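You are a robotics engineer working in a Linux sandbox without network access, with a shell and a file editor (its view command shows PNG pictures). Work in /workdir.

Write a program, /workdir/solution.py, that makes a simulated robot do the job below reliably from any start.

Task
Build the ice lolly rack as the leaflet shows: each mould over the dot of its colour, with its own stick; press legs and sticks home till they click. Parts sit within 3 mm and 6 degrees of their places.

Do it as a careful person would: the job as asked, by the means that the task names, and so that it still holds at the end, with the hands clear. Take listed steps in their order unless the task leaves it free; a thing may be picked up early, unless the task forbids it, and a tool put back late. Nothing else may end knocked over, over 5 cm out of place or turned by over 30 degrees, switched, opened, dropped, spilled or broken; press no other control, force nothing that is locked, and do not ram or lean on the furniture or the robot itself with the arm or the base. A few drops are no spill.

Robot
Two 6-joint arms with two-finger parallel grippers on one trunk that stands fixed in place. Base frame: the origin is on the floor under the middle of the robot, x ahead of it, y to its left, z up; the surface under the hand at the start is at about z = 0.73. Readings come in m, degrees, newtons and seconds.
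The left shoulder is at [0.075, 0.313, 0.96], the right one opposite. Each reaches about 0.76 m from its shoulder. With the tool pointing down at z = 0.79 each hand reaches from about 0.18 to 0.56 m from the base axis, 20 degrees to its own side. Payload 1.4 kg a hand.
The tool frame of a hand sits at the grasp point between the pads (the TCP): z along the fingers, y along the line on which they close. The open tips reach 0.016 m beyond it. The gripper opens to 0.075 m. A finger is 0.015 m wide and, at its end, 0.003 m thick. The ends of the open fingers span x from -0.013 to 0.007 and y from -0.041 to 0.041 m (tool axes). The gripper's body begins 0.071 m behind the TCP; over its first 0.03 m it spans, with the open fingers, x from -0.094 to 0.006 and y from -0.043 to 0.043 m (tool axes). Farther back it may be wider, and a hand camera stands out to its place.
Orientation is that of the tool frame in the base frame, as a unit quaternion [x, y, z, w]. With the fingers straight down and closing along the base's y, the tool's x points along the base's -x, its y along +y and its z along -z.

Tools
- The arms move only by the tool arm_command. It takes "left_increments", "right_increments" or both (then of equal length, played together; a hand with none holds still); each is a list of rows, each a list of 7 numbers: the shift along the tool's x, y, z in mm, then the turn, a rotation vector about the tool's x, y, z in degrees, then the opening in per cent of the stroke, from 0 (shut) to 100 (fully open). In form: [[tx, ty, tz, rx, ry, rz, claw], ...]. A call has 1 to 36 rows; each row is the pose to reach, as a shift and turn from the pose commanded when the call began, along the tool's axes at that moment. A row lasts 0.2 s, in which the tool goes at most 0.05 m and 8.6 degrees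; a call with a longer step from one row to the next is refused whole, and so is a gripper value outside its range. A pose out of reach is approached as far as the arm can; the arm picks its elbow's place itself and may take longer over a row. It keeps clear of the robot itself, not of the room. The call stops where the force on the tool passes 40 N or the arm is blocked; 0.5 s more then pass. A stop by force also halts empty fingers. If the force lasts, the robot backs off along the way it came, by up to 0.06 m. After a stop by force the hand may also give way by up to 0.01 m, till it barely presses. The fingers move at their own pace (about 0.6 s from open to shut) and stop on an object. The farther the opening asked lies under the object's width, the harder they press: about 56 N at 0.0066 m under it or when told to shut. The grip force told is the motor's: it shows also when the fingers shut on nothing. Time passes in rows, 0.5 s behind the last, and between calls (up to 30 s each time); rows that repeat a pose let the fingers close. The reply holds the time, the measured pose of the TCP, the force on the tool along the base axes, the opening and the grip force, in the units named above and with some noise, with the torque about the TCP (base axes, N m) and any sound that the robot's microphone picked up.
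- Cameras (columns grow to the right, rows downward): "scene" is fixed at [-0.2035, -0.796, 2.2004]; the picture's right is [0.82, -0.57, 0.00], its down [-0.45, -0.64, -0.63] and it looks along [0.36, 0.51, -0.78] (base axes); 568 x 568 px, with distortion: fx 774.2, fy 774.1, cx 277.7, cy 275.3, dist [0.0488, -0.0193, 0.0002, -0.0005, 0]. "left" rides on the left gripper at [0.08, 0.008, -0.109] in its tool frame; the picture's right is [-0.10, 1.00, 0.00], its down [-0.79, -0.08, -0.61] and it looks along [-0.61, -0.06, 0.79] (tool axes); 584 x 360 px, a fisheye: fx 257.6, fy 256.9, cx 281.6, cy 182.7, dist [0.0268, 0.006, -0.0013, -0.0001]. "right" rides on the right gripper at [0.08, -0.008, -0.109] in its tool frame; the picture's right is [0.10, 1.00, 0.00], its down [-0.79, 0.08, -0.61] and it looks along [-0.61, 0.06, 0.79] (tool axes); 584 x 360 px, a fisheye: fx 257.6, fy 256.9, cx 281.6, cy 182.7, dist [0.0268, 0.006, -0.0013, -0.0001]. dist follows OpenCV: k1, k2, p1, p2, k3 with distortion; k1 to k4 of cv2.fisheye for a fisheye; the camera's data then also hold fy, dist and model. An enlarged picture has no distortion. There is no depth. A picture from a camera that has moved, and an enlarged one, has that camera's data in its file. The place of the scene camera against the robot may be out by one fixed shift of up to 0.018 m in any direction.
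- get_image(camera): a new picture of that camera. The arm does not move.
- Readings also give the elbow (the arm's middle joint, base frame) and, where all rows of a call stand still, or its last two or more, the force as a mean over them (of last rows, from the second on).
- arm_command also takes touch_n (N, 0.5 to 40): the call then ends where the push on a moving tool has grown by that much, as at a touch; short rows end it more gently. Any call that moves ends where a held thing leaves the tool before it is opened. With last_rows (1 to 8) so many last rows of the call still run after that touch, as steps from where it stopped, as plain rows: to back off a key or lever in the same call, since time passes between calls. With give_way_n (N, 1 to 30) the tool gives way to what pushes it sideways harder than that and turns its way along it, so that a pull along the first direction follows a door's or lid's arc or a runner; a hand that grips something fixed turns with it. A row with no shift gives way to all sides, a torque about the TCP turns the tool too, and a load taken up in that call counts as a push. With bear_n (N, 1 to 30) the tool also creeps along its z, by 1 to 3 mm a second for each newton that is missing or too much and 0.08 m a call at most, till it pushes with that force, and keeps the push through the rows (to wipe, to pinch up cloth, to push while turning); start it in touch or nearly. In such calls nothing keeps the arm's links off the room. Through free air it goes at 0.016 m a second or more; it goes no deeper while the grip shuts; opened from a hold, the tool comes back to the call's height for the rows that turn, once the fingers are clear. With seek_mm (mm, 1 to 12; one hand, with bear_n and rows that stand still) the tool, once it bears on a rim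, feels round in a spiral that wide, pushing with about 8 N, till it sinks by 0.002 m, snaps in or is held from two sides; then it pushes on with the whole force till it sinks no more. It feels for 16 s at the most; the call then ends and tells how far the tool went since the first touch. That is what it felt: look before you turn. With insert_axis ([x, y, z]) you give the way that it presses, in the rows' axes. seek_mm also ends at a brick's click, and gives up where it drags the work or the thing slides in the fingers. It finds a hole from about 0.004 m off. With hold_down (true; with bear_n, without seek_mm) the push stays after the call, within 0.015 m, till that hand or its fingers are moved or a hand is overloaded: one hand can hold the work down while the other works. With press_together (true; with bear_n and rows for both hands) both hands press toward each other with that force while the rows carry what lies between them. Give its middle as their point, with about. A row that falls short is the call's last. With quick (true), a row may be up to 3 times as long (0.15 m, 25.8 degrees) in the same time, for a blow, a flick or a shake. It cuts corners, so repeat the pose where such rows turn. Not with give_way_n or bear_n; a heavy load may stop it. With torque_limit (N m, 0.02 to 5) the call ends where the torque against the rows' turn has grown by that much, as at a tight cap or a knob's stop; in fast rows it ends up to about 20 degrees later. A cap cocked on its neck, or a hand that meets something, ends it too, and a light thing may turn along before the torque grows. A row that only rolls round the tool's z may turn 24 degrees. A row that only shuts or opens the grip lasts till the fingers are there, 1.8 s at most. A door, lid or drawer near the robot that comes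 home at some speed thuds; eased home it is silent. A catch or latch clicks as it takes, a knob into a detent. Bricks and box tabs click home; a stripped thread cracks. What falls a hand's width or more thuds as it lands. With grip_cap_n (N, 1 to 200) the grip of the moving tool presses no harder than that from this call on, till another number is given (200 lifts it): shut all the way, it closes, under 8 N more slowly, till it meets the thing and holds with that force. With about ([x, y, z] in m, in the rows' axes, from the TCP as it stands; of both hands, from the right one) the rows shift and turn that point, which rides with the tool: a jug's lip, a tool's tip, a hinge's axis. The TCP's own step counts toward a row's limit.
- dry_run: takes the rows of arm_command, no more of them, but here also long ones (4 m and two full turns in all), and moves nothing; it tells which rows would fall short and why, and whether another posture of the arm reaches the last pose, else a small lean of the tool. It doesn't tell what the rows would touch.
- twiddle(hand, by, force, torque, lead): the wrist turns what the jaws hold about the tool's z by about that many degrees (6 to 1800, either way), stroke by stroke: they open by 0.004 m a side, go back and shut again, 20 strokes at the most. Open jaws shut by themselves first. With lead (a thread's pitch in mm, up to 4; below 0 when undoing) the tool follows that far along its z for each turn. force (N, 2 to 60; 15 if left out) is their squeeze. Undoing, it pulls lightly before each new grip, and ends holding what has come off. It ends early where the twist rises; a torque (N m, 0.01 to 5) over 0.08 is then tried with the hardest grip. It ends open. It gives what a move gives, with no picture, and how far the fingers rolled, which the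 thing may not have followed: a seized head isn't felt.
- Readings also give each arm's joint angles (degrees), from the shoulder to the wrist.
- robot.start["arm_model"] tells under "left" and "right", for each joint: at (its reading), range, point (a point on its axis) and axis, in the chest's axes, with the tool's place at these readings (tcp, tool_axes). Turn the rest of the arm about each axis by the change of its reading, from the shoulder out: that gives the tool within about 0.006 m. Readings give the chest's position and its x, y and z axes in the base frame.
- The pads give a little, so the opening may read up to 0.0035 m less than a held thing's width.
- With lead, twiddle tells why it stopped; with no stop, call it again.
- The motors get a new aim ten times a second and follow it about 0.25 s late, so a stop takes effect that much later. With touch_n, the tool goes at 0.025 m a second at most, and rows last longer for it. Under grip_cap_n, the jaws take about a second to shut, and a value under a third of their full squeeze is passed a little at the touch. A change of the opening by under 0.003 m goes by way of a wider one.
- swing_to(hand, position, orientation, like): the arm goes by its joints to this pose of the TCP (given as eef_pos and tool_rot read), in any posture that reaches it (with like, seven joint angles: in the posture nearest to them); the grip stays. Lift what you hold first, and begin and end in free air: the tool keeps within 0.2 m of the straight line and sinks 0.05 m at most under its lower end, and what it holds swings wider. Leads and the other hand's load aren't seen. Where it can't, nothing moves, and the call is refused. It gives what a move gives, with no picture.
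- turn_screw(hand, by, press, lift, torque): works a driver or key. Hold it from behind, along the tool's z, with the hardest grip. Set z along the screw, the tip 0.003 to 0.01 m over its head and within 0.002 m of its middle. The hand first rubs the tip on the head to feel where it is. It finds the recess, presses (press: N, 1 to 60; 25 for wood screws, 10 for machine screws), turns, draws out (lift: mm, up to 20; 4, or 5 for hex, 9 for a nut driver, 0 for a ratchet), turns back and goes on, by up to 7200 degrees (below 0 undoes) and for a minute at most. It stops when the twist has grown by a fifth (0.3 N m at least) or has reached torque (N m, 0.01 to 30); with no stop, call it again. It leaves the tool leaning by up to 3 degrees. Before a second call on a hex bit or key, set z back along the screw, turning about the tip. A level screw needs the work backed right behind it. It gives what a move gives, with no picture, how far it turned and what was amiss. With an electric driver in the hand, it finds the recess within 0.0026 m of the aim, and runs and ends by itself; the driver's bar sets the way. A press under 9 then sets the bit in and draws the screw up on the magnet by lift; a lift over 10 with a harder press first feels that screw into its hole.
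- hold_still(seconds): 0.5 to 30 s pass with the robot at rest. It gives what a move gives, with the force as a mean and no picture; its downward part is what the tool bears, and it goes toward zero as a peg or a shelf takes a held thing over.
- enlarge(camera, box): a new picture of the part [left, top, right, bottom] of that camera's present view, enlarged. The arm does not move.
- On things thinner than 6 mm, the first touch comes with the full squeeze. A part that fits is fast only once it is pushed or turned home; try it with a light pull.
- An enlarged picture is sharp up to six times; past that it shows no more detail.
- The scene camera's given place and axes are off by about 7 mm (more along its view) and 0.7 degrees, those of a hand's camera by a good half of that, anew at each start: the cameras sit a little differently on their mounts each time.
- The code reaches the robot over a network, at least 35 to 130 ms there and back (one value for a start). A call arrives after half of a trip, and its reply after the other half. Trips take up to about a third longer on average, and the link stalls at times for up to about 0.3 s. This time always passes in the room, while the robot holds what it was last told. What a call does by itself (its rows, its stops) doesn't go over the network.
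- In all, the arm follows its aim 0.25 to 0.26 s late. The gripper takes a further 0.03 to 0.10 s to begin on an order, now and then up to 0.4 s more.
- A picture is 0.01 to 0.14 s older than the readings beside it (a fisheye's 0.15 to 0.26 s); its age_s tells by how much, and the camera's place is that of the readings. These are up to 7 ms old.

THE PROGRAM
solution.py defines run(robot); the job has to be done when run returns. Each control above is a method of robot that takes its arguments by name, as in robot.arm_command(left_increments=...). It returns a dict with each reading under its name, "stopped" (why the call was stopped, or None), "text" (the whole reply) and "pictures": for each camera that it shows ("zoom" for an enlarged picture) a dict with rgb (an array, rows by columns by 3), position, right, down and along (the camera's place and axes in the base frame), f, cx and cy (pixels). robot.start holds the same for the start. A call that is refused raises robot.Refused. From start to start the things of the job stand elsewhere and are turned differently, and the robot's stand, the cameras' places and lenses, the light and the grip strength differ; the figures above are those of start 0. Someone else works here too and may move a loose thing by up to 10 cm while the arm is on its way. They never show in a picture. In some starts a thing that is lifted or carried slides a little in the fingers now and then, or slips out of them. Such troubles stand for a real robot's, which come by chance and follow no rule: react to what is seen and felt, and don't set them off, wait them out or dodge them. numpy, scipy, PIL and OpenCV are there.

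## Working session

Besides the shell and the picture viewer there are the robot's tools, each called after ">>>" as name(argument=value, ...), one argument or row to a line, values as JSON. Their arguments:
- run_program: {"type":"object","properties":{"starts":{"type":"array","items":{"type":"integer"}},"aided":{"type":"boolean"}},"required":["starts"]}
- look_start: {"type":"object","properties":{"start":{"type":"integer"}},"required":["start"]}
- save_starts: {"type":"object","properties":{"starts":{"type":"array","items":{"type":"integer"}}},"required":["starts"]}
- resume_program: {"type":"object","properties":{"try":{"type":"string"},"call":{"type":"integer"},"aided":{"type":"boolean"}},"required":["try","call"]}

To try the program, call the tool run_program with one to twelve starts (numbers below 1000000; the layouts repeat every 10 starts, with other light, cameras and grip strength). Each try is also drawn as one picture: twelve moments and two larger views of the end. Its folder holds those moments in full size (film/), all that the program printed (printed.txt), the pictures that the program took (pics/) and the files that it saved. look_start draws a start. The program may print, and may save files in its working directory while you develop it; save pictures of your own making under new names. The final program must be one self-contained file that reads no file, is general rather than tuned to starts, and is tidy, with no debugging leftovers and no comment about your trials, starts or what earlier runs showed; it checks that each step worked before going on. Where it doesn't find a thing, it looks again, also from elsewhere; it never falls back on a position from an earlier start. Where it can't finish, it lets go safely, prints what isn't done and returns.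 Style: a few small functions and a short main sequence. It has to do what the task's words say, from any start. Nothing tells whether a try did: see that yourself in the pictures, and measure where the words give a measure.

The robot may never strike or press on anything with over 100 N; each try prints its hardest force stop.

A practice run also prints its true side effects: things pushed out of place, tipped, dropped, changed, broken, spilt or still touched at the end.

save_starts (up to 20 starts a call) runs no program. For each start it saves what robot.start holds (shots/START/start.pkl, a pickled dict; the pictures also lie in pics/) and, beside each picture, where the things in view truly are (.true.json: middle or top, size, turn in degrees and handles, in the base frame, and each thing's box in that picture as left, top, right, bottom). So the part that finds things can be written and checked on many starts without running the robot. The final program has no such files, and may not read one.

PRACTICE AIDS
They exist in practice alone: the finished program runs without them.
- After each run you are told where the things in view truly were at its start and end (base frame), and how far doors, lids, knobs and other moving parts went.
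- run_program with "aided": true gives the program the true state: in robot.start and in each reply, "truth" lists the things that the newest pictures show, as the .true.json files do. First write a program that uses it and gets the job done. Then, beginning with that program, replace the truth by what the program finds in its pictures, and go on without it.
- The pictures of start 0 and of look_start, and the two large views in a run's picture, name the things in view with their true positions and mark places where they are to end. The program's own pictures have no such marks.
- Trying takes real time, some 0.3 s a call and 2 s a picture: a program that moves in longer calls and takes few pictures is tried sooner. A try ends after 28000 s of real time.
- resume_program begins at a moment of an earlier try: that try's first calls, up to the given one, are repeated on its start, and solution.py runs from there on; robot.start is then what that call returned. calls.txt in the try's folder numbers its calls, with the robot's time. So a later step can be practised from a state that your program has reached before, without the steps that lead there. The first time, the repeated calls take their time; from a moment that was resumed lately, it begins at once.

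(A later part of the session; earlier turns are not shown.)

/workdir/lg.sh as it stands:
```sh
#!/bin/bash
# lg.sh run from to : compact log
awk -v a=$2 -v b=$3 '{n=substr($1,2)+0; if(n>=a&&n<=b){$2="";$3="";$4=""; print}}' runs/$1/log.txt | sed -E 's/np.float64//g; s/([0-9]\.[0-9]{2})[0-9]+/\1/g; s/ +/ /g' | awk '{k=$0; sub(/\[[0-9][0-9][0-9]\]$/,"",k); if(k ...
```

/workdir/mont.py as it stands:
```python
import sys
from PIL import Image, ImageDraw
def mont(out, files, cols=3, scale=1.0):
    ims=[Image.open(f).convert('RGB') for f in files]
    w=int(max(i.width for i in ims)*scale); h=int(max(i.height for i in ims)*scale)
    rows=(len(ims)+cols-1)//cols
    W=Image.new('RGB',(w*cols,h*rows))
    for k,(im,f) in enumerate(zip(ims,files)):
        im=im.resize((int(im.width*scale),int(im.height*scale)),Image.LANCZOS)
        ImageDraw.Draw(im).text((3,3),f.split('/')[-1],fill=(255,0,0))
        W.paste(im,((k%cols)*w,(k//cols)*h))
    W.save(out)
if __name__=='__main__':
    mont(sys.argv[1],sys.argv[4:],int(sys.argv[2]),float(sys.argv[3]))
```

```bash
cd /workdir && for s in 30 31 35 36 38; do echo "--- $s"; n=$(grep "===== red stick" runs/021_start$s/log.txt | head -1 | cut -d' ' -f1 | tr -d '#'); ./lg.sh 021_start$s $n 2000 110 | grep "in hand\|entered\|lowered\|over\|low \|upright\|HEARD\|press\|relaxed\|=====\|gripped" | head -${1:-24}; done; grep -h "lowered" runs/021_start3[0-8]/log.txt | awk '{for(i=1;i<=NF;i++) if($i ~ /^h[-0-9]/) printf "%s ",$i}'
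```

```text
--- 30
#1257 ===== red stick 0
#1271 gripped [ 0.73 0.92 -0.06 0.02 -0.11 -0.02] 0.01 0.01
#1286 gripped [-0.33 0.47 1.32 -0.21 -0.17 0.04] 0.00 0.00
#1294 in hand [-0.79 1.09 -0.65 0.03 0.6 -0.13]
#1298 entered [ 0.8 -0.2 51.1] h51.1 [-0.1 -0.3 0.1] [1.4, -0.2, 0.5] c2
#1299 lowered [ 2.1 -0. 16.5] h16.5 [-0.1 -0.7 0.1] [-2.3, 1.2, 0.2] c2
#1304 HEARD ['heard: pop, pop']
#1304 over [ 0.9 -0.7 13.3] h13.3 [-0.1 -0.3 -0. ] [-1.9, 0.8, 4.7] c0
#1305 low [ 1.5 -1.1 3.2] h3.2 [-0.1 -0.1 0. ] [-0.6, 1.2, 6.9] c0
#1306 upright [ 1.9 -1.4 3.5] h3.5 [-0.2 -0.1 -0.1] [-0.5, 0.6, 5.4] c0
#1307 press 3 [ 1.5 -1.6 1.4] h1.4 [-0.2 0. -0. ] [0.8, -0.1, 5.4] c0
#1308 HEARD ['heard: snap']
#1308 press 5 [ 1.1 -1.5 -0.8] h-0.8 [-0.2 0.1 -0. ] [0.1, -0.3, 7.9] c1
#1309 press 8 [ 1.2 -1.1 -0.8] h-0.8 [-0.2 -0.1 0.1] [-3.8, 2.4, 11.6] c1
#1310 press 12 [ 1.2 -1.9 -0.6] h-0.6 [-0.3 0.1 -0.2] [0.4, 0.5, 15.1] c1
#1311 HEARD ['heard: snap']
#1311 press 17 [ 1.4 -2.3 -0.6] h-0.6 [-0.4 -0. -0.2] [0.7, 0.0, 19.2] c2
#1312 HEARD ['heard: pop']
#1312 relaxed [ 1.8 -1.4 -0.3] h-0.3 [-0. 0.4 -0.1] [5.0, -1.4, 6.3] c1
#1330 HEARD ['heard: snap']
#1331 HEARD ['heard: pop']
#1331 press on red stick 0 4 [ 1.68 -0.21 1.05] 2
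#1332 HEARD ['heard: snap']
#1332 press on red stick 0 8 [ 1.58 -0.67 1.37] 1
--- 31
#918 ===== red stick 0
#929 ===== orange stick 0
#936 ===== yellow stick 0
#951 gripped [-0.72 0.6 -0.44 0.27 -0.27 -0.13] 0.01 0.01
#973 gripped [ 0.84 -0.55 -0.29 -0.47 0.22 -0.02] 0.00 0.00
#984 in hand [ 0.06 -0.36 0.46 0.04 -0.12 -0.66]
#986 entered [-0.2 1. 47.9] h47.9 [-0.2 -0.1 0.3] [0.9, -0.9, 0.0] c2
#987 lowered [ 3.3 -0.9 18.7] h18.7 [-0.8 -1.2 0.2] [0.4, 0.1, 1.6] c2
#988 over [ 3.2 -0.8 17.6] h17.6 [-0.9 -1.2 0.3] [-1.9, 1.6, 0.8] c2
#989 low [ 3. -1.1 11. ] h11.0 [-0.8 -1.2 0.2] [-1.4, 0.5, 0.8] c2
#990 upright [ 3.3 -1.9 10.7] h10.7 [-0.3 -0.7 -0. ] [2.0, -2.3, 2.4] c2
#995 over [ 0.6 0.8 11. ] h11.0 [-0.1 -0.2 -0.1] [1.8, -1.5, 0.4] c2
#996 low [0.7 0.8 9.9] h9.9 [-0.3 -0.5 -0.1] [0.5, -0.2, 0.9] c2
#997 upright [ 1. 0.6 10.5] h10.5 [-0.3 -0.4 0.1] [2.8, -2.3, 3.4] c2
#1002 over [ 0.8 -0.2 10.4] h10.4 [0.1 0. 0. ] [2.1, -0.2, 1.0] c2
#1003 low [ 1.1 -1.3 10.5] h10.5 [-0.2 -0.6 0. ] [3.5, -3.9, 3.0] c2
#1004 upright [ 0.8 -1.8 10.8] h10.8 [-0.1 -0.4 0. ] [1.5, -1.1, 2.9] c2
#1009 over [ 0.8 -1.3 10.5] h10.5 [-0.1 0.1 -0.2] [-0.6, 1.0, -1.1] c2
#1010 low [ 1.8 -1.2 10.2] h10.2 [-0.4 -0.3 -0.5] [1.4, -1.7, 1.2] c2
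#1011 upright [ 0.9 -0.9 10.2] h10.2 [-0.2 0. -0.3] [1.1, 0.4, 1.5] c2
#1016 over [-0.3 0.8 11.9] h11.9 [-0.2 -0.3 0.2] [4.0, -1.1, 0.6] c2
#1017 low [ 0. 0.7 10.1] h10.1 [-0.1 -0.8 0.3] [2.6, -2.2, 2.4] c2
#1018 upright [ 0.2 0.5 10.4] h10.4 [-0. -0.7 0.3] [0.6, 0.2, 1.8] c2
#1019 relaxed [-0. 0.7 9.9] h9.9 [ 0.1 -0.7 0.6] [-5.3, 6.6, -0.5] c2
--- 35
#1093 ===== red stick 0
#1109 gripped [ 0.6 -0.63 0.08 0.01 0.06 -0.07] 0.04 0.04
#1118 in hand [-1.11 -0.16 -0.54 -0.55 -0.13 -2.28]
#1121 entered [ 0.3 -0.4 50.8] h50.8 [-0.1 -0.3 -0.2] [0.1, -0.3, 0.4] c2
#1122 HEARD ['heard: pop, pop']
#1122 lowered [ 1.6 -2.4 22.4] h22.4 [-1.6 -0.8 -0.3] [-1.2, 0.0, 2.2] c0
#1123 over [ 1.3 -1.7 21.6] h21.6 [-1.7 -0.8 -0.7] [-1.7, 0.5, 3.5] c0
#1124 low [ 1.3 -1. 8.4] h8.4 [-1.2 -0.3 -0.6] [-1.1, 0.4, 1.1] c0
#1125 upright [1.4 0.3 6.5] h6.5 [-0.2 0. -0.3] [1.4, 0.9, 2.0] c0
#1130 over [-0.9 1. 10.5] h10.5 [-0.1 0. -0. ] [-1.4, 1.2, 0.3] c0
#1131 low [-0.7 0.7 6. ] h6.0 [-0.5 -0.1 -0. ] [-1.3, 0.1, 1.4] c0
#1132 upright [-0.1 0.6 6.4] h6.4 [-0.5 0. 0. ] [-0.7, 0.6, 2.6] c0
#1136 over [-0.1 -1.4 10.9] h10.9 [ 0.2 -0.2 -0. ] [-1.1, -0.6, -0.1] c0
#1137 low [ 1.6 -3.5 11.7] h11.7 [-1. -0.4 -0.1] [-4.0, -0.7, 2.4] c0
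#1138 upright [ 1.9 -2.9 11.6] h11.6 [-0.5 0.1 0.2] [-1.2, 0.9, 1.1] c0
#1143 over [ 1.7 -0.6 10.7] h10.7 [-0. 0.3 0.1] [0.8, 0.0, -0.6] c0
#1144 low [ 2.3 -1.2 11. ] h11.0 [-0.5 -0.1 0.2] [-1.7, 0.8, 2.7] c0
#1145 upright [ 2.3 -1.3 11.2] h11.2 [-0.3 0.2 0.1] [-0.2, -0.5, 1.7] c0
#1148 over [-1.8 -0.3 11. ] h11.0 [ 0. -0.7 -0.3] [-2.2, -0.4, 0.3] c0
#1149 low [-1.4 -0.9 10.5] h10.5 [-0.4 -0.6 -0. ] [-3.2, 0.0, 3.9] c0
#1150 upright [-1.5 -0.9 10.9] h10.9 [-0.4 -0.3 -0.2] [0.8, 0.1, 2.0] c0
#1151 relaxed [-1.6 -0.1 11. ] h11.0 [-0.2 0. -0.1] [-0.8, -0.1, 1.9] c0
#1168 ===== red stick 1
#1187 HEARD ['heard: snap']
--- 36
#881 ===== red stick 0
#901 gripped [-0.58 0.37 -0.07 0.07 -0.14 -0.17] 0.01 0.01
#926 gripped [-1. 0. -0.04 0.11 -0.24 -0.06] 0.00 0.00
#934 in hand [ 0.16 0.57 1.11 0.47 -0.95 -0.51]
#940 entered [ 1.1 0.2 50.6] h50.6 [ 0. -0.4 0.1] [-1.2, 2.0, -0.7] c2
#941 lowered [ 1.2 0.1 15.8] h15.8 [-0.1 -0.6 0. ] [0.2, -0.5, 2.0] c2
#946 over [ 0.6 -0.3 11.3] h11.3 [-0.1 -0.2 -0.2] [1.0, -0.8, 3.2] c2
#947 low [ 0.8 -0.3 8.2] h8.2 [-0.2 -0.4 -0.2] [-0.5, 0.7, 4.7] c2
#948 upright [ 1.1 -0.8 8.3] h8.3 [-0. -0. -0.2] [-0.1, -0.1, 4.6] c2
#953 HEARD ['heard: pop']
#953 over [ 0.1 1.3 10.6] h10.6 [-0.2 -0.2 0. ] [0.6, -1.1, -0.4] c1
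#954 low [0. 1.2 8.6] h8.6 [-0.5 -0.8 0.1] [2.1, -0.9, 1.3] c1
#955 upright [0.4 1.1 8.7] h8.7 [-0.4 -0.7 0.3] [0.1, 1.0, 1.8] c1
#959 over [ 0.2 -1.5 10.5] h10.5 [0.1 0.3 0. ] [-0.7, 1.3, 0.5] c1
#960 HEARD ['heard: snap']
#960 low [ 1.2 -1.7 8. ] h8.0 [ 0. -0.1 0.2] [2.4, -1.3, 4.9] c2
#961 upright [ 1.6 -1.5 8.5] h8.5 [ 0.1 -0.4 -0. ] [-0.6, -0.8, 3.4] c2
#966 over [ 1.1 0.2 11. ] h11.0 [ 0.1 0.2 -0.3] [-0.9, 0.7, -1.5] c2
#967 low [1.7 0.1 8.3] h8.3 [ 0. -0.1 -0.4] [-0.4, 0.7, 1.3] c2
#968 upright [1.7 0. 8.7] h8.7 [-0.1 -0.2 -0.4] [1.7, -0.3, 2.5] c2
#973 over [ 0.1 -0.2 12. ] h12.0 [-0. -0.4 0.2] [2.0, 0.3, -0.3] c2
#974 low [0.4 0.1 8.6] h8.6 [-0. -0.7 0.3] [1.1, 1.2, 1.7] c2
#975 upright [0.6 0. 8.6] h8.6 [ 0. -0.7 0.4] [-2.4, 1.6, 0.8] c2
#976 relaxed [0. 0. 8.1] h8.1 [ 0.1 -0.5 0.3] [1.9, 0.3, 0.1] c2
--- 38
#1032 ===== red stick 0
#1048 gripped [-5.98 -3.28 -3.97 0.54 -0.93 -0.27] 0.02 0.01
#1050 ===== yellow stick 0
#1064 gripped [ 0.15 -0.95 0.36 0.11 0.02 0.19] 0.01 0.01
#1079 gripped [-1.07 0.5 0.73 -0.03 -0.18 -0.41] 0.00 0.00
#1091 in hand [ 0.12 0.25 -1.09 0.4 -0.66 -0.19]
#1094 entered [ 1.6 0.1 47.4] h47.4 [0.2 0. 0.1] [0.2, -1.1, 0.9] c2
#1095 lowered [ 1.5 0.5 12.6] h12.6 [-0. -0.2 0.1] [-0.1, -0.6, 0.3] c2
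#1100 over [ 0.6 0.6 10.2] h10.2 [ 0. -0. 0.1] [1.0, -1.9, 0.8] c2
#1101 low [ 2.3 -0.5 9. ] h9.0 [-0.3 -0.5 0.1] [1.9, -1.8, 2.1] c2
#1102 upright [ 2.5 -0.7 9.2] h9.2 [-0. -0.1 0.2] [-0.5, 1.1, 2.4] c2
#1107 over [-0.3 1. 13.7] h13.7 [-0.1 -0. -0.2] [0.1, -0.3, -0.8] c2
#1108 low [-0. 0.8 8.9] h8.9 [-0.3 -0.3 -0.2] [2.7, -2.2, 0.9] c2
#1109 upright [0.1 0.5 9.6] h9.6 [-0.2 0. 0.1] [0.2, -0.4, 1.1] c2
#1114 over [ 1.1 -1. 8.8] h8.8 [-0.1 -0.2 -0. ] [2.0, -0.4, 0.4] c2
#1115 HEARD ['heard: pop, pop']
#1115 low [ 3. -2.8 8.7] h8.7 [-0.3 -0.8 -0.1] [2.6, -2.3, 3.0] c0
#1116 HEARD ['heard: snap, snap']
#1116 upright [ 2.9 -3.1 8.4] h8.4 [-0.1 -0.3 0. ] [-2.7, 2.7, 3.5] c2
#1121 over [ 1.4 -0.2 10.9] h10.9 [ 0. 0.1 -0.1] [-0.4, 1.0, -0.9] c2
#1122 low [ 2.4 -0.6 8.8] h8.8 [-0.1 -0.3 -0.1] [1.2, -0.4, 1.4] c2
#1123 upright [ 1.5 -0.3 8.9] h8.9 [-0.1 0. 0.1] [0.3, -0.8, 2.2] c2
#1128 over [-0.5 0. 13.7] h13.7 [-0.2 -0.4 0.1] [2.2, -1.0, -0.2] c2
#1129 low [-0.4 0.2 8.3] h8.3 [-0.3 -0.6 0.2] [-0.2, -0.4, 1.2] c2
h6.2 h3.9 h4.5 h3.4 h4.3 h3.8 h16.5 h4.9 h5.0 h1.2 h-0.0 h0.7 h6.4 h18.7 h25.7 h1.3 h2.4 h4.5 h3.3 h5.5 h6.8 h3.8 h3.8 h4.7 h3.2 h5.9 h0.1 h1.6 h3.2 h22.4 h20.9 h5.1 h4.1 h2.6 h3.9 h6.1 h5.0 h15.8 h28.2 h21.0 h4.4 h4.6 h4.9 h2.4 h1.7 h4.1 h25.6 h16.6 h0.7 h3.9 h2.9 h2.1 h1.9 h5.7 h12.6 h23.5 
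```

```bash
cd /workdir && ./lg.sh 021_start37 1245 1258 110; python3 mont.py v/a.jpg 3 0.8 runs/021_start37/n{186,187,204,205,208,209}.jpg
```

```text
#1245 own left 0.11 pass None
#1248 watch 0.77 3.29 [-0.49 -0.17 0.5 1.2 -0.87 0.05] 0.00 [188]
#1251 watch 0.87 0.92 [-0.59 0.13 0.31 0.71 -0.17 -0.1 ] 0.00 [189]
#1251 onto 0.83 [-0.22 -0.57 -0.25 -0. -0. 0. ] [-0.42 -1.09 0.94 0.71] [190]
#1251 in hand [-0.59 0.09 0.3 0.75 -0.15 -0.05]
#1257 entered [-0.8 -0.1 52.3] h52.3 [-0.1 0.2 0.2] [0.3, 0.3, 1.0] c2
#1258 HEARD ['heard: pop, pop']
#1258 lowered [-0.4 -0.3 25.6] h25.6 [-0.4 -0.4 0.2] [0.9, -0.6, 6.7] c0
```

View /workdir/v/a.jpg

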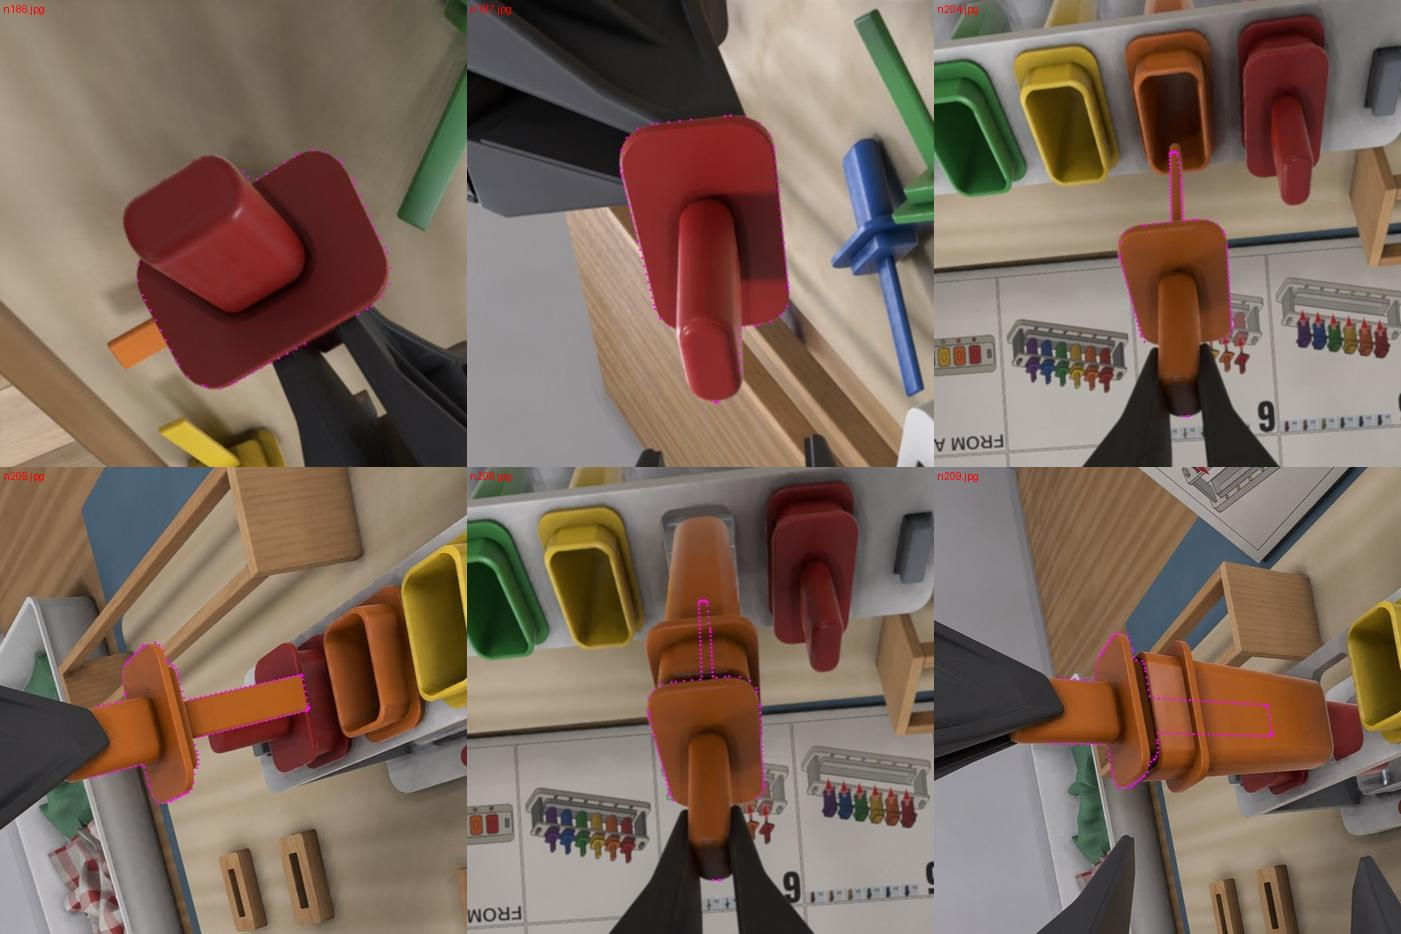

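```bash
cd /workdir && tail -42 runs/021_start34/replies.txt | grep "^##\|right_eef\|right_force\|right_joint\|stopped\|reach" | cut -c1-200; for s in 30 31 32 33 35 36 37 38; do echo "--- $s"; grep -B4 "TROUBLE the plate is no" runs/021_start$s/log.txt | grep onto | awk '{print $1,$6,$NF}' | tr '\n' ';'; echo; done
```

```text
## 80 arm_command {'right_increments': (18, [-182.705, -342.222, -257.211, 4.118, -32.183, -3.715, 100.0])} 
right_eef_pos: [0.325, -0.4538, 1.084]
right_force: [3.9, -1.5, 4.9]
right_joint angles: [-34.6, -1.1, 0.0, 82.5, 75.1, 86.8, 19.7]
## 81 arm_command {'right_increments': (6, [54.66, -126.116, -39.956, 11.938, -4.672, -2.246, 100.0])} 
right_eef_pos: [0.1857, -0.4796, 1.0778]
right_force: [1.0, 0.6, 1.2]
right_joint angles: [-54.1, -21.3, 0.0, 100.0, 75.1, 91.1, -0.6]
--- 30
#503 0.2521 [057];#517 0.2478 [060];#529 0.2716 [063];
--- 31

--- 32
#704 0.1308 [101];#704 0.1308 [102];#762 0.23 [106];#762 0.23 [107];
--- 33
#403 0.3823 [049];#416 0.3915 [052];#841 0.08353 [124];#841 0.08353 [125];
--- 35
#1007 0.3787 [169];#1007 0.3787 [170];
--- 36
#793 0.3738 [125];#793 0.3738 [126];#848 0.3337 [135];#848 0.3337 [136];
--- 37
#1074 0.2904 [160];#1087 0.2875 [163];
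--- 38
```

View /workdir/runs/021_start34/film.png

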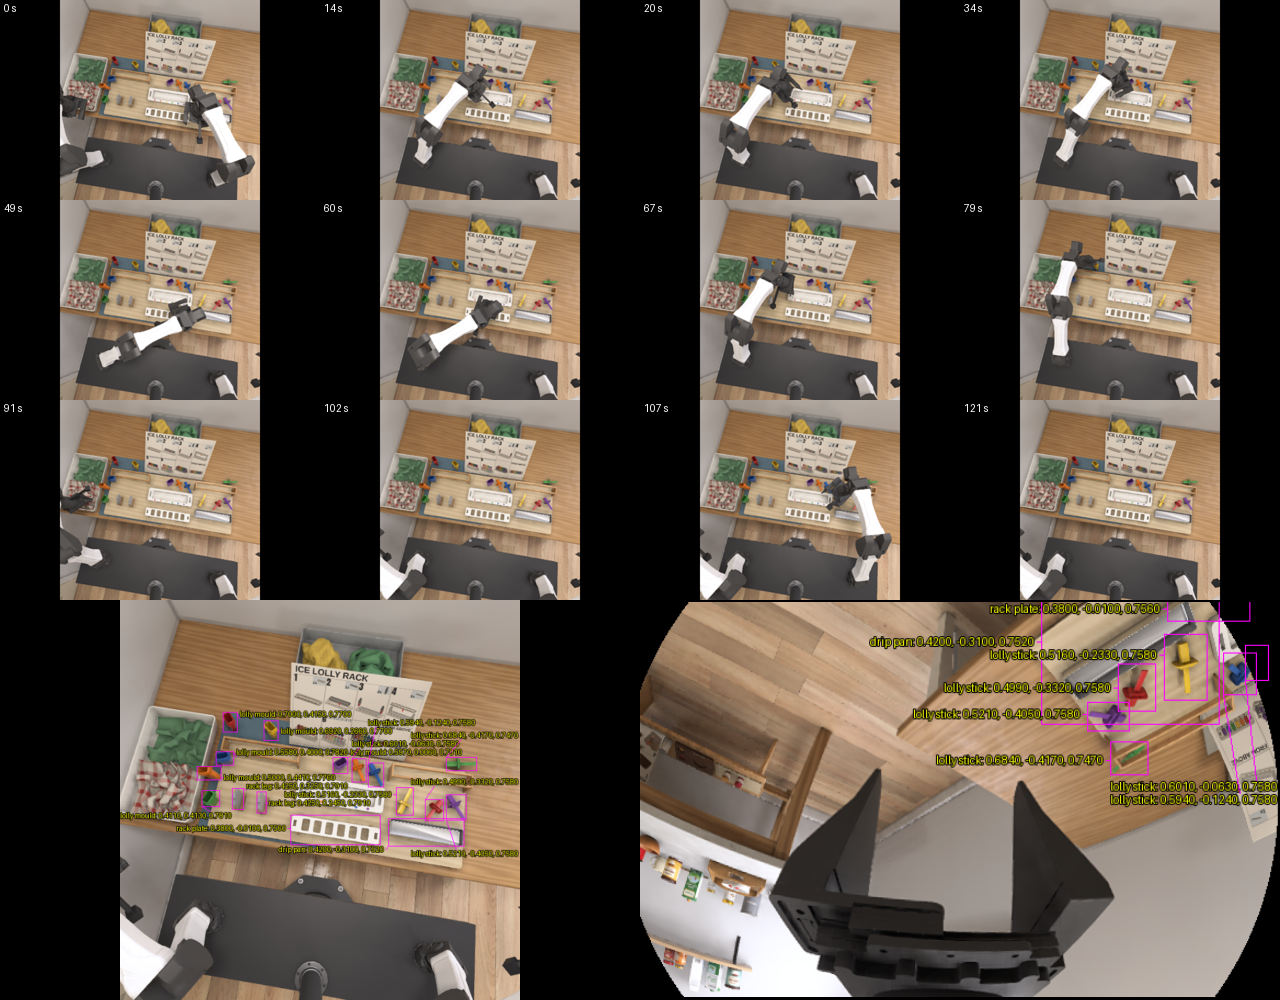

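```bash
cd /workdir && ls && wc -l src/* && cat src/a_geom.py src/b_view.py src/c_shape.py
```

```text
__pycache__
build.sh
dev.py
dev2.py
exp
fake.py
lg.sh
lib.py
mont.py
old
pics
rp.py
runs
shots
solution.py
src
start0
t1.py
t10.py
t11.py
t12.py
t13.py
t14.py
t15.py
t16.py
t17.py
t18.py
t19.py
t2.py
t20.py
t21.py
t22.py
t23.py
t24.py
t25.py
t26.py
t27.py
t28.py
t29.py
t3.py
t30.py
t31.py
t32.py
t33.py
t34.py
t35.py
t36.py
t37.py
t38.py
t39.py
t4.py
t40.py
t41.py
t5.py
t6.py
t7.py
t8.py
t9.py
v
  174 src/a_geom.py
   95 src/b_view.py
  158 src/c_shape.py
   78 src/d_model.py
  159 src/e_fit.py
  258 src/f_arm.py
  117 src/g_room.py
  147 src/h_find.py
  169 src/i_plan.py
   54 src/j_parts.py
  197 src/k_moves.py
  195 src/l_place.py
   89 src/m_main.py
 1890 total
import contextlib
import copy
import functools
from itertools import chain, islice
from typing import NamedTuple

import cv2
import numpy as np
from scipy import ndimage
from scipy.linalg import block_diag
from scipy.optimize import least_squares, linear_sum_assignment
from scipy.spatial.distance import cdist
from scipy.spatial.transform import Rotation

# ---------------------------------------------------------------- poses

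X, Y, Z = np.eye(3)


def length(v):
    return np.linalg.norm(v, axis=-1)


def unit(v):
    return v / np.maximum(length(v), 1e-12)[..., None]


def pose(shift=(0, 0, 0), turn=(0, 0, 0)):
    """A 4x4 pose from a shift and a rotation (a matrix, or a rotation vector in degrees)."""
    T = np.eye(4)
    turn = np.asarray(turn, float)
    T[:3, :3] = turn if turn.ndim == 2 else cv2.Rodrigues(np.radians(turn))[0]
    T[:3, 3] = shift
    return T


def inv(T):
    return np.linalg.inv(T)


def carry(T, points):
    """The points moved by the pose T, or by each of a stack of poses."""
    points = np.asarray(points, float)
    if T.ndim == 2:
        return points @ T[:3, :3].T + T[:3, 3]
    return points @ np.swapaxes(T[..., :3, :3], -1, -2) + T[..., None, :3, 3]


def turn_of(T):
    """The rotation vector of a pose, in degrees."""
    return Rotation.from_matrix(T[..., :3, :3]).as_rotvec(degrees=True)


def nudge(step):
    """The pose for a step of three shifts in mm and three turns in degrees."""
    return pose(np.asarray(step[:3]) / 1000, step[3:])


def step_of(T):
    return np.concatenate([T[..., :3, 3] * 1000, turn_of(T)], -1)


def shifted(T, by):
    """The pose T shifted along the room's axes."""
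    move = np.zeros(np.shape(by)[:-1] + (4, 4))
    move[..., :3, 3] = by
    return T + move


def gap(A, B):
    """Distance and angle between two poses."""
    D = inv(A) @ B
    return length(D[..., :3, 3]), length(turn_of(D))


def line(A, B, step=0.01, degrees=3):
    """Poses along the straight way from A to B, without A."""
    far, angle = gap(A, B)
    count = int(max(far / step, angle / degrees)) + 1
    return np.array([A @ nudge(step_of(inv(A) @ B) * (k + 1) / count) for k in range(count)])


def spin(axis, degrees):
    """Poses that turn about the x, y or z axis (0, 1, 2)."""
    a = np.radians(np.asarray(degrees, float))
    T = np.broadcast_to(np.eye(4), a.shape + (4, 4)).copy()
    i, j = (axis + 1) % 3, (axis + 2) % 3
    T[..., i, i] = T[..., j, j] = np.cos(a)
    T[..., j, i] = np.sin(a)
    T[..., i, j] = -np.sin(a)
    return T


# ---------------------------------------------------------------- the arms

SIDE = {"left": 1, "right": -1}
SHOULDER = {hand: np.array([0.06, 0.3 * side, 0.96]) for hand, side in SIDE.items()}
JOINT_MIN = np.array([-148, -88, 2, -88, -88, -118.0])
JOINT_MAX = np.array([148, 118, 160, 88, 88, 118.0])
UPPER_ARM, FOREARM, WRIST = 0.264, np.array([0.245, 0, 0.06]), 0.074
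WRIST_TO_TCP, TCP_TO_CAMERA = np.array([0.044, 0, 0.1663]), np.array([0.088, 0, -0.121])
LINK_WEIGHTS = [(0, (0, 0, 0)), (1.4, (0, 0, 0.13)), (1.0, (0.12, 0, 0.05)), (0.45, (0.02, 0, -0.05)),
                (0.35, (0, 0, -0.02)), (0.8, (0.01, 0, 0.08))]
JOINT_AXES = (Z, Y, Y, Y, -X, Z)
JOINT_GIVE = np.degrees(1 / np.array([80, 80, 80, 10, 10, 10]))
POINTING_DOWN = np.diag([-1.0, 1, -1, 1])


def joints_of(hand, reply):
    """The six joint angles, with the same signs for both arms."""
    a, s = reply[hand + "_joint angles"], -SIDE[hand]
    return np.array([s * a[0], a[1], a[3], a[4], s * (a[5] - 90), s * a[6]])


def link_frames(hand, q):
    """The frames of the six joints and of the tool."""
    q = np.asarray(q, float)
    f1 = pose(SHOULDER[hand]) @ spin(2, q[..., 0])
    f2 = f1 @ pose((0.02, 0, 0)) @ spin(1, q[..., 1])
    f3 = f2 @ pose((0, 0, UPPER_ARM)) @ spin(1, q[..., 2] - 90)
    f4 = f3 @ pose(FOREARM) @ spin(1, q[..., 3] - 90)
    f5 = f4 @ pose((0, 0, -WRIST)) @ spin(0, -q[..., 4])
    f6 = f5 @ POINTING_DOWN @ spin(2, q[..., 5])
    return f1, f2, f3, f4, f5, f6, f6 @ pose(WRIST_TO_TCP)


def forward(hand, q):
    return link_frames(hand, q)[-1]


def inverse(hand, T, offsets=np.zeros(6)):
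    """The joint angles for tool poses, and the degrees they keep from their ends (under 0: no reach)."""
    w = T[..., :3, 3] - T[..., :3, :3] @ WRIST_TO_TCP - SHOULDER[hand]
    q1 = np.degrees(np.arctan2(w[..., 1], w[..., 0]))
    M = spin(2, -q1) @ T
    q5 = -np.degrees(np.arcsin(np.clip(M[..., 1, 2], -1, 1)))
    pitch = np.arctan2(-M[..., 0, 2], -M[..., 2, 2])
    N = POINTING_DOWN @ spin(0, q5) @ spin(1, -np.degrees(pitch)) @ M
    q6 = np.degrees(np.arctan2(N[..., 1, 0], N[..., 0, 0]))
    r = np.hypot(w[..., 0], w[..., 1]) - 0.02 + WRIST * np.sin(pitch)
    h = w[..., 2] + WRIST * np.cos(pitch)
    fore = np.linalg.norm(FOREARM)
    c = (r * r + h * h - UPPER_ARM ** 2 - fore ** 2) / (2 * UPPER_ARM * fore)
    bend = np.arccos(np.clip(c, -1, 1))
    q2 = np.degrees(np.arctan2(r, h) - np.arctan2(fore * np.sin(bend), UPPER_ARM + fore * np.cos(bend)))
    q3 = np.degrees(bend + np.arctan2(FOREARM[2], FOREARM[0]))
    q4 = (np.degrees(pitch) - q2 - q3) % 360 - 180
    q = np.stack([q1, q2, q3, q4, q5, q6], -1)
    camera = (spin(1, -q2) @ pose((-0.02, 0, 0)) @ spin(2, -q1) @ shifted(T, -SHOULDER[hand]) @ (*TCP_TO_CAMERA, 1))[..., :3]
    from_upper_arm = length(camera - camera.clip((0, 0, -0.07), (0, 0, UPPER_ARM)))
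    spare = np.min([np.minimum(q - offsets - JOINT_MIN, JOINT_MAX - q + offsets).min(-1),
                    np.degrees(bend) - offsets[2] - 8, (from_upper_arm - 0.07) / 0.003], 0)
    return q, np.where(c < 1, spare, -10 - 100 * (c - 1))


def tool_of(hand, reply):
    return pose(reply[hand + "_eef_pos"], Rotation.from_quat(reply[hand + "_tool_rot"]).as_matrix())


def push_torques(hand, q, point, force):
    """The joint torques with which a point in the tool's frame pushes with a force."""
    frames = link_frames(hand, q)
    at = frames[-1][..., :3, :3] @ point + frames[-1][..., :3, 3]
    return np.stack([(np.cross(at - F[..., :3, 3], force) * (F[..., :3, :3] @ axis)).sum(-1)
                     for F, axis in zip(frames, JOINT_AXES)], -1)


def weight_torques(hand, q):
    """The torque of the arm's own weight on each joint."""
    frames, torques, mass, moment = link_frames(hand, q), [], 0, 0
    for F, axis, (kg, middle) in list(zip(frames, JOINT_AXES, LINK_WEIGHTS))[::-1]:
        mass, moment = mass + kg, moment + kg * (F[..., :3, :3] @ middle + F[..., :3, 3])
        torques.append((np.cross(moment - mass * F[..., :3, 3], -9.81 * Z) * (F[..., :3, :3] @ axis)).sum(-1))
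    return np.stack(torques[::-1], -1)


# ---------------------------------------------------------------- pictures

OCTAGON = spin(2, np.arange(0, 360, 45))[:, :2, 0]


def camera_of(picture):
    u, _, vt = np.linalg.svd(np.array([picture[k] for k in ("right", "down", "along")]).T)
    return pose(picture["position"], u @ vt)


def sample(image, pixels):
    pixels = pixels.astype(np.float32)
    return cv2.remap(image, pixels[..., 0], pixels[..., 1], cv2.INTER_LINEAR, borderMode=cv2.BORDER_REPLICATE)


class View:
    """A picture with its lens, the pose of its camera, and the depth of the robot's own body in it."""

    def __init__(self, picture, T, balls=(), white=230):
        self.rgb, self.T, self.white, self.maps = picture["rgb"], T, white, {}
        self.size = np.array(self.rgb.shape[1::-1])
        self.f = np.array([picture["f"], picture.get("fy", picture["f"])])
        self.centre = np.array([picture["cx"], picture["cy"]])
        self.dist = picture["dist"] if picture.get("model") == "fisheye" else None
        self.smooth = cv2.GaussianBlur(self.rgb.astype(np.float32), (0, 0), 0.8)
        self.depth = self.depth_of(balls)

    def depth_of(self, balls):
        depth, balls = np.full(self.size[::-1], 9, np.float32), carry_balls(inv(self.T), np.reshape(balls, (-1, 4)))
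        for ball in balls[np.argsort(-length(balls[:, :3]))]:
            across = unit(np.cross(ball[:3], (1, 0.01, 0)))
            rim = ball[:3] + (1.3 * ball[3] + 0.002) * OCTAGON @ [across, np.cross(unit(ball[:3]), across)]
            if rim[:, 2].min() > 0.015:
                cv2.fillConvexPoly(depth, np.rint(self.lens(rim)).astype(np.int32), float(length(ball[:3]) - 0.015))
        return depth

    def lens(self, p):
        """Pixels of points given in the camera's frame."""
        if self.dist is None:
            return p[..., :2] / np.maximum(p[..., 2:], 1e-4) * self.f + self.centre
        k, r = self.dist, np.maximum(np.hypot(p[..., 0], p[..., 1]), 1e-9)
        t = np.minimum(np.arctan2(r, p[..., 2]), 1.7)
        s = t * t
        return p[..., :2] * (t * (1 + s * (k[0] + s * (k[1] + s * (k[2] + s * k[3])))) / r)[..., None] * self.f + self.centre

    def pixels(self, points):
        return self.lens(carry(inv(self.T), points))

    def shows(self, points, pixels):
        """Which points lie in the picture and not behind the robot."""
        held = pixels.clip(4, self.size - 5)
        column, row = np.moveaxis(held.astype(int), -1, 0)
        return (held == pixels).all(-1) & (length(points - self.T[:3, 3]) < self.depth[row, column])

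    def without(self, things, but=None):
        """This picture with the things blotted out, but for pixels with a certain look."""
        view, mask = copy.copy(self), np.zeros(self.depth.shape, np.uint8)
        for T, shape in things:
            for solid in shape.solids:
                corners = carry(inv(self.T) @ T, solid.corners)
                corners = corners[corners[:, 2] > 0.2 * length(corners)]
                if len(corners):
                    cv2.fillConvexPoly(mask, cv2.convexHull(np.rint(self.lens(corners)).astype(np.int32)), 1)
        view.depth = np.where(mask & (self.likeness(but) < 0.4 if but else 1), 0, self.depth)
        return view

    def likeness(self, look):
        """How much each pixel looks like that colour or material, from 0 to 1."""
        if look not in self.maps:
            self.maps[look] = likeness(self.smooth / self.white, look).astype(np.float32)
        return self.maps[look]


def ramp(value, low, high):
    return ((value - low) / (high - low)).clip(0, 1)


def likeness(rgb, look):
    if look == "white":
        return rgb.min(2).clip(0, 1)
    hue, saturation, value = cv2.split(cv2.cvtColor(rgb, cv2.COLOR_RGB2HSV))
    if look == "grey":
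        return ramp(saturation, 0.36, 0.08) * ramp(value, 1.4, 0.5) * ramp(value, 0.04, 0.1)
    dull, lowest, highest = COLOURS[look]
    hue = (hue - lowest[0] + 180) % 360 + lowest[0] - 180
    low, high = (np.interp(saturation, (0.3, 0.52, 0.7, 1), bound) for bound in (lowest, highest))
    return ramp(np.minimum(hue - low, high - hue), -2, 1) * ramp(saturation, 0.7 * dull, 1.2 * dull) * ramp(value, 0.03, 0.08)


# The least saturation of each colour, and its lowest and highest hue at the saturations 0.3, 0.52, 0.7 and 1.
COLOURS = {"red": (0.3, (-14, -12, -10, -8), (8, 13, 12, 6)), "orange": (0.28, (14, 16, 15, 9), (24, 24, 32, 29)),
           "yellow": (0.36, (44, 37, 35, 33), (62, 60, 58, 55)), "green": (0.2, (62, 66, 80, 90), (150, 150, 150, 150)),
           "blue": (0.3, (216, 213, 212, 212), (250, 242, 242, 242)), "purple": (0.17, (256, 254, 254, 254), (345, 310, 300, 300))}


# ---------------------------------------------------------------- shapes (sizes in mm, frames in m)

BEVELS = unit(np.array([(x, y, z) for x in (-1, 0, 1) for y in (-1, 0, 1) for z in (-1, 0, 1) if x or y or z], float))


def ring(size, radius, z, at=(0, 0), like=None):
    """Points round a level rectangle with round corners, and their outward directions."""
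    counts = [int(np.clip((s - 2 * radius) / (2.0 if s < 100 else 4.0), 2, 80)) for s in like or size]
    points, outward = [], []
    for k in range(4):
        out, along = np.rint(spin(2, 90 * k)[:3, :2].T)
        reach, half, n = size[k % 2] / 2, size[1 - k % 2] / 2 - radius, counts[1 - k % 2]
        for s in (np.arange(n) + 0.5) / n * 2 - 1:
            points.append(out * reach + along * half * s)
            outward.append(out)
        for a in np.radians([0, 22.5, 45, 67.5, 90]):
            outward.append(out * np.cos(a) + along * np.sin(a))
            points.append(out * (reach - radius) + along * half + outward[-1] * radius)
    return (np.array(points) + (*at, z)) / 1000, np.array(outward)


class Block:
    """A convex solid between two level rectangles with round corners."""

    def __init__(self, z0, z1, size, top=None, radius=0.5, at=(0, 0)):
        self.low, self.out = ring(size, radius, z0, at)
        self.high = ring(top or size, radius, z1, at, like=size)[0]
        self.along = np.cross(Z, self.out)
        self.side = unit(np.cross(self.along, self.high - self.low))
        self.corners = np.vstack([self.low, self.high])
        self.normals = np.unique(np.vstack([self.side, BEVELS]).round(4), axis=0)
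        self.offsets = (self.corners @ self.normals.T).max(0)
        self.box = np.array([(x, y, z) for x in (0, 1) for y in (0, 1) for z in (0, 1)]) \
            * np.ptp(self.corners, axis=0) + self.corners.min(0)

    def distance(self, points):
        return (points @ self.normals.T - self.offsets).max(-1)

    def crossed(self, eye, points, grow=0.0, beyond=1.0):
        """Which of the lines from the eye to the points (or so many times as far) pass through the solid."""
        start = (self.offsets + grow - self.normals @ eye)[:, None]
        rate = self.normals @ (points - eye).T
        t = start / np.where(np.abs(rate) < 1e-12, 1e-12, rate)
        return np.where(rate < 0, t, 0).max(0) < np.minimum(np.where(rate >= 0, t, beyond).min(0), beyond)

    def edges(self, eye):
        """Points on the outline seen from the eye, with the outline's direction and its outward side."""
        facing = ((eye - self.low) * self.side).sum(1) > 0
        found = []
        for rim, up in ((self.high, Z), (self.low, -Z)):
            pick = facing != ((eye - rim[0]) @ up > 0)
            found.append((rim[pick], self.along[pick], self.side[pick] + up))
        count = int((self.high[0, 2] - self.low[0, 2]) / 0.002)
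        share = (np.arange(count) + 0.5)[:, None] / max(1, count)
        for i in np.flatnonzero(facing != np.roll(facing, 1)):
            rise = self.high[i] - self.low[i]
            found.append((self.low[i] + share * rise, share * 0 + unit(rise), share * 0 + self.side[i] + self.side[i - 1]))
        return [np.vstack(column) for column in zip(*found)]

    def skin(self):
        """Points on the solid's sides, with their outward directions."""
        count = int((self.high[0, 2] - self.low[0, 2]) / 0.007) + 2
        return np.linspace(self.low, self.high, count).reshape(-1, 3), np.tile(self.out, (count, 1))


def box(x, y, z):
    return Block(*z, (x[1] - x[0], y[1] - y[0]), at=(np.mean(x), np.mean(y)))


def thinned(points, spacing):
    """The indices of one point in each cell of a grid."""
    return np.unique(np.rint(points / spacing), axis=0, return_index=True)[1]


class Shape:
    """A thing made of solids. If it has rims, those of its top face are what is looked for in pictures."""

    def __init__(self, solids, rims=(), holes=()):
        self.solids = solids
        self.corners = np.vstack([s.corners for s in solids])
        self.middle = (self.corners.min(0) + self.corners.max(0)) / 2
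        self.radius = length(self.corners - self.middle).max()
        self.balls = np.insert(self.skin(0.007)[0], 3, 0, axis=1)
        self.rim = [np.vstack(column) for column in zip(*(list(rims) + [(p, -n) for p, n in holes]))]

    def points(self, T, wider=0.0):
        """Points on the skin of the shape at the pose T, or so much farther out."""
        points = self.balls[:, :3]
        return carry(T, points + wider * unit(points - self.middle))

    def distance(self, points):
        return np.min([solid.distance(points) for solid in self.solids], 0)

    def skin(self, spacing):
        points, out = (np.vstack(column) for column in zip(*(solid.skin() for solid in self.solids)))
        keep = thinned(points, spacing)
        return points[keep], out[keep]

    def edges(self, eye):
        if self.rim:
            points, out = self.rim
            keep = eye[2] - points[:, 2] > 0.12 * length(eye - points)
            return points[keep], np.cross(Z, out[keep]), out[keep]
        found = []
        for solid in self.solids:
            points, along, out = solid.edges(eye)
            free = np.ones(len(points), bool)
            for other in self.solids:
                if other is not solid:
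                    free &= ~other.crossed(eye, points, 0.0003, 9)
            found.append((points[free], along[free], out[free]))
        return [np.vstack(column) for column in zip(*found)]


def solids_near(things, low, high):
    """The solids of the things, a list of (pose, shape), that reach into a box; each with its own box."""
    for T, shape in things:
        for solid in shape.solids:
            corners = carry(T, solid.box)
            if (corners.min(0) < high).all() and (corners.max(0) > low).all():
                yield inv(T), solid, corners.min(0), corners.max(0)


def clearance(balls, things, others=(), most=0.03):
    """How far each set of balls (x, y, z, radius) keeps from the things and from other balls, up to the most."""
    flat = balls.reshape(-1, 4)
    centre, reach = flat[:, :3], flat[:, 3:] + most
    lows, highs, free = (centre - reach).T.copy(), (centre + reach).T.copy(), np.full(len(flat), most)

    def within(low, high):
        return np.flatnonzero(((highs > low[:, None]) & (lows < high[:, None])).all(0))

    for back, solid, low, high in solids_near(things, lows.min(1), highs.max(1)):
        i = within(low, high)
        free[i] = np.minimum(free[i], solid.distance(carry(back, centre[i])) - flat[i, 3])
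    for k in range(0, len(others), 25):
        group = others[k:k + 25]
        i = within((group[:, :3] - group[:, 3:]).min(0), (group[:, :3] + group[:, 3:]).max(0))
        free[i] = np.minimum(free[i], (cdist(centre[i], group[:, :3]) - group[:, 3]).min(1) - flat[i, 3])
    return free.reshape(balls.shape[:-1]).min(-1)


def hidden(things, eye, points, grow=0.0015):
    """Which points lie behind one of the things."""
    behind = np.zeros(len(points), bool)
    span = np.vstack([points, eye])
    for back, solid, _, _ in solids_near(things, span.min(0), span.max(0)):
        behind |= solid.crossed(carry(back, eye), carry(back, points), grow)
    return behind


def shaded(balls, eye, points):
    """Which points lie behind one of the balls."""
    ways = points - eye
    share = ((balls[:, :3] - eye) @ ways.T / (ways ** 2).sum(1)).clip(0, 1)
    return (length(eye + share[..., None] * ways - balls[:, None, :3]) < balls[:, 3:] + 0.002).any(0)
```

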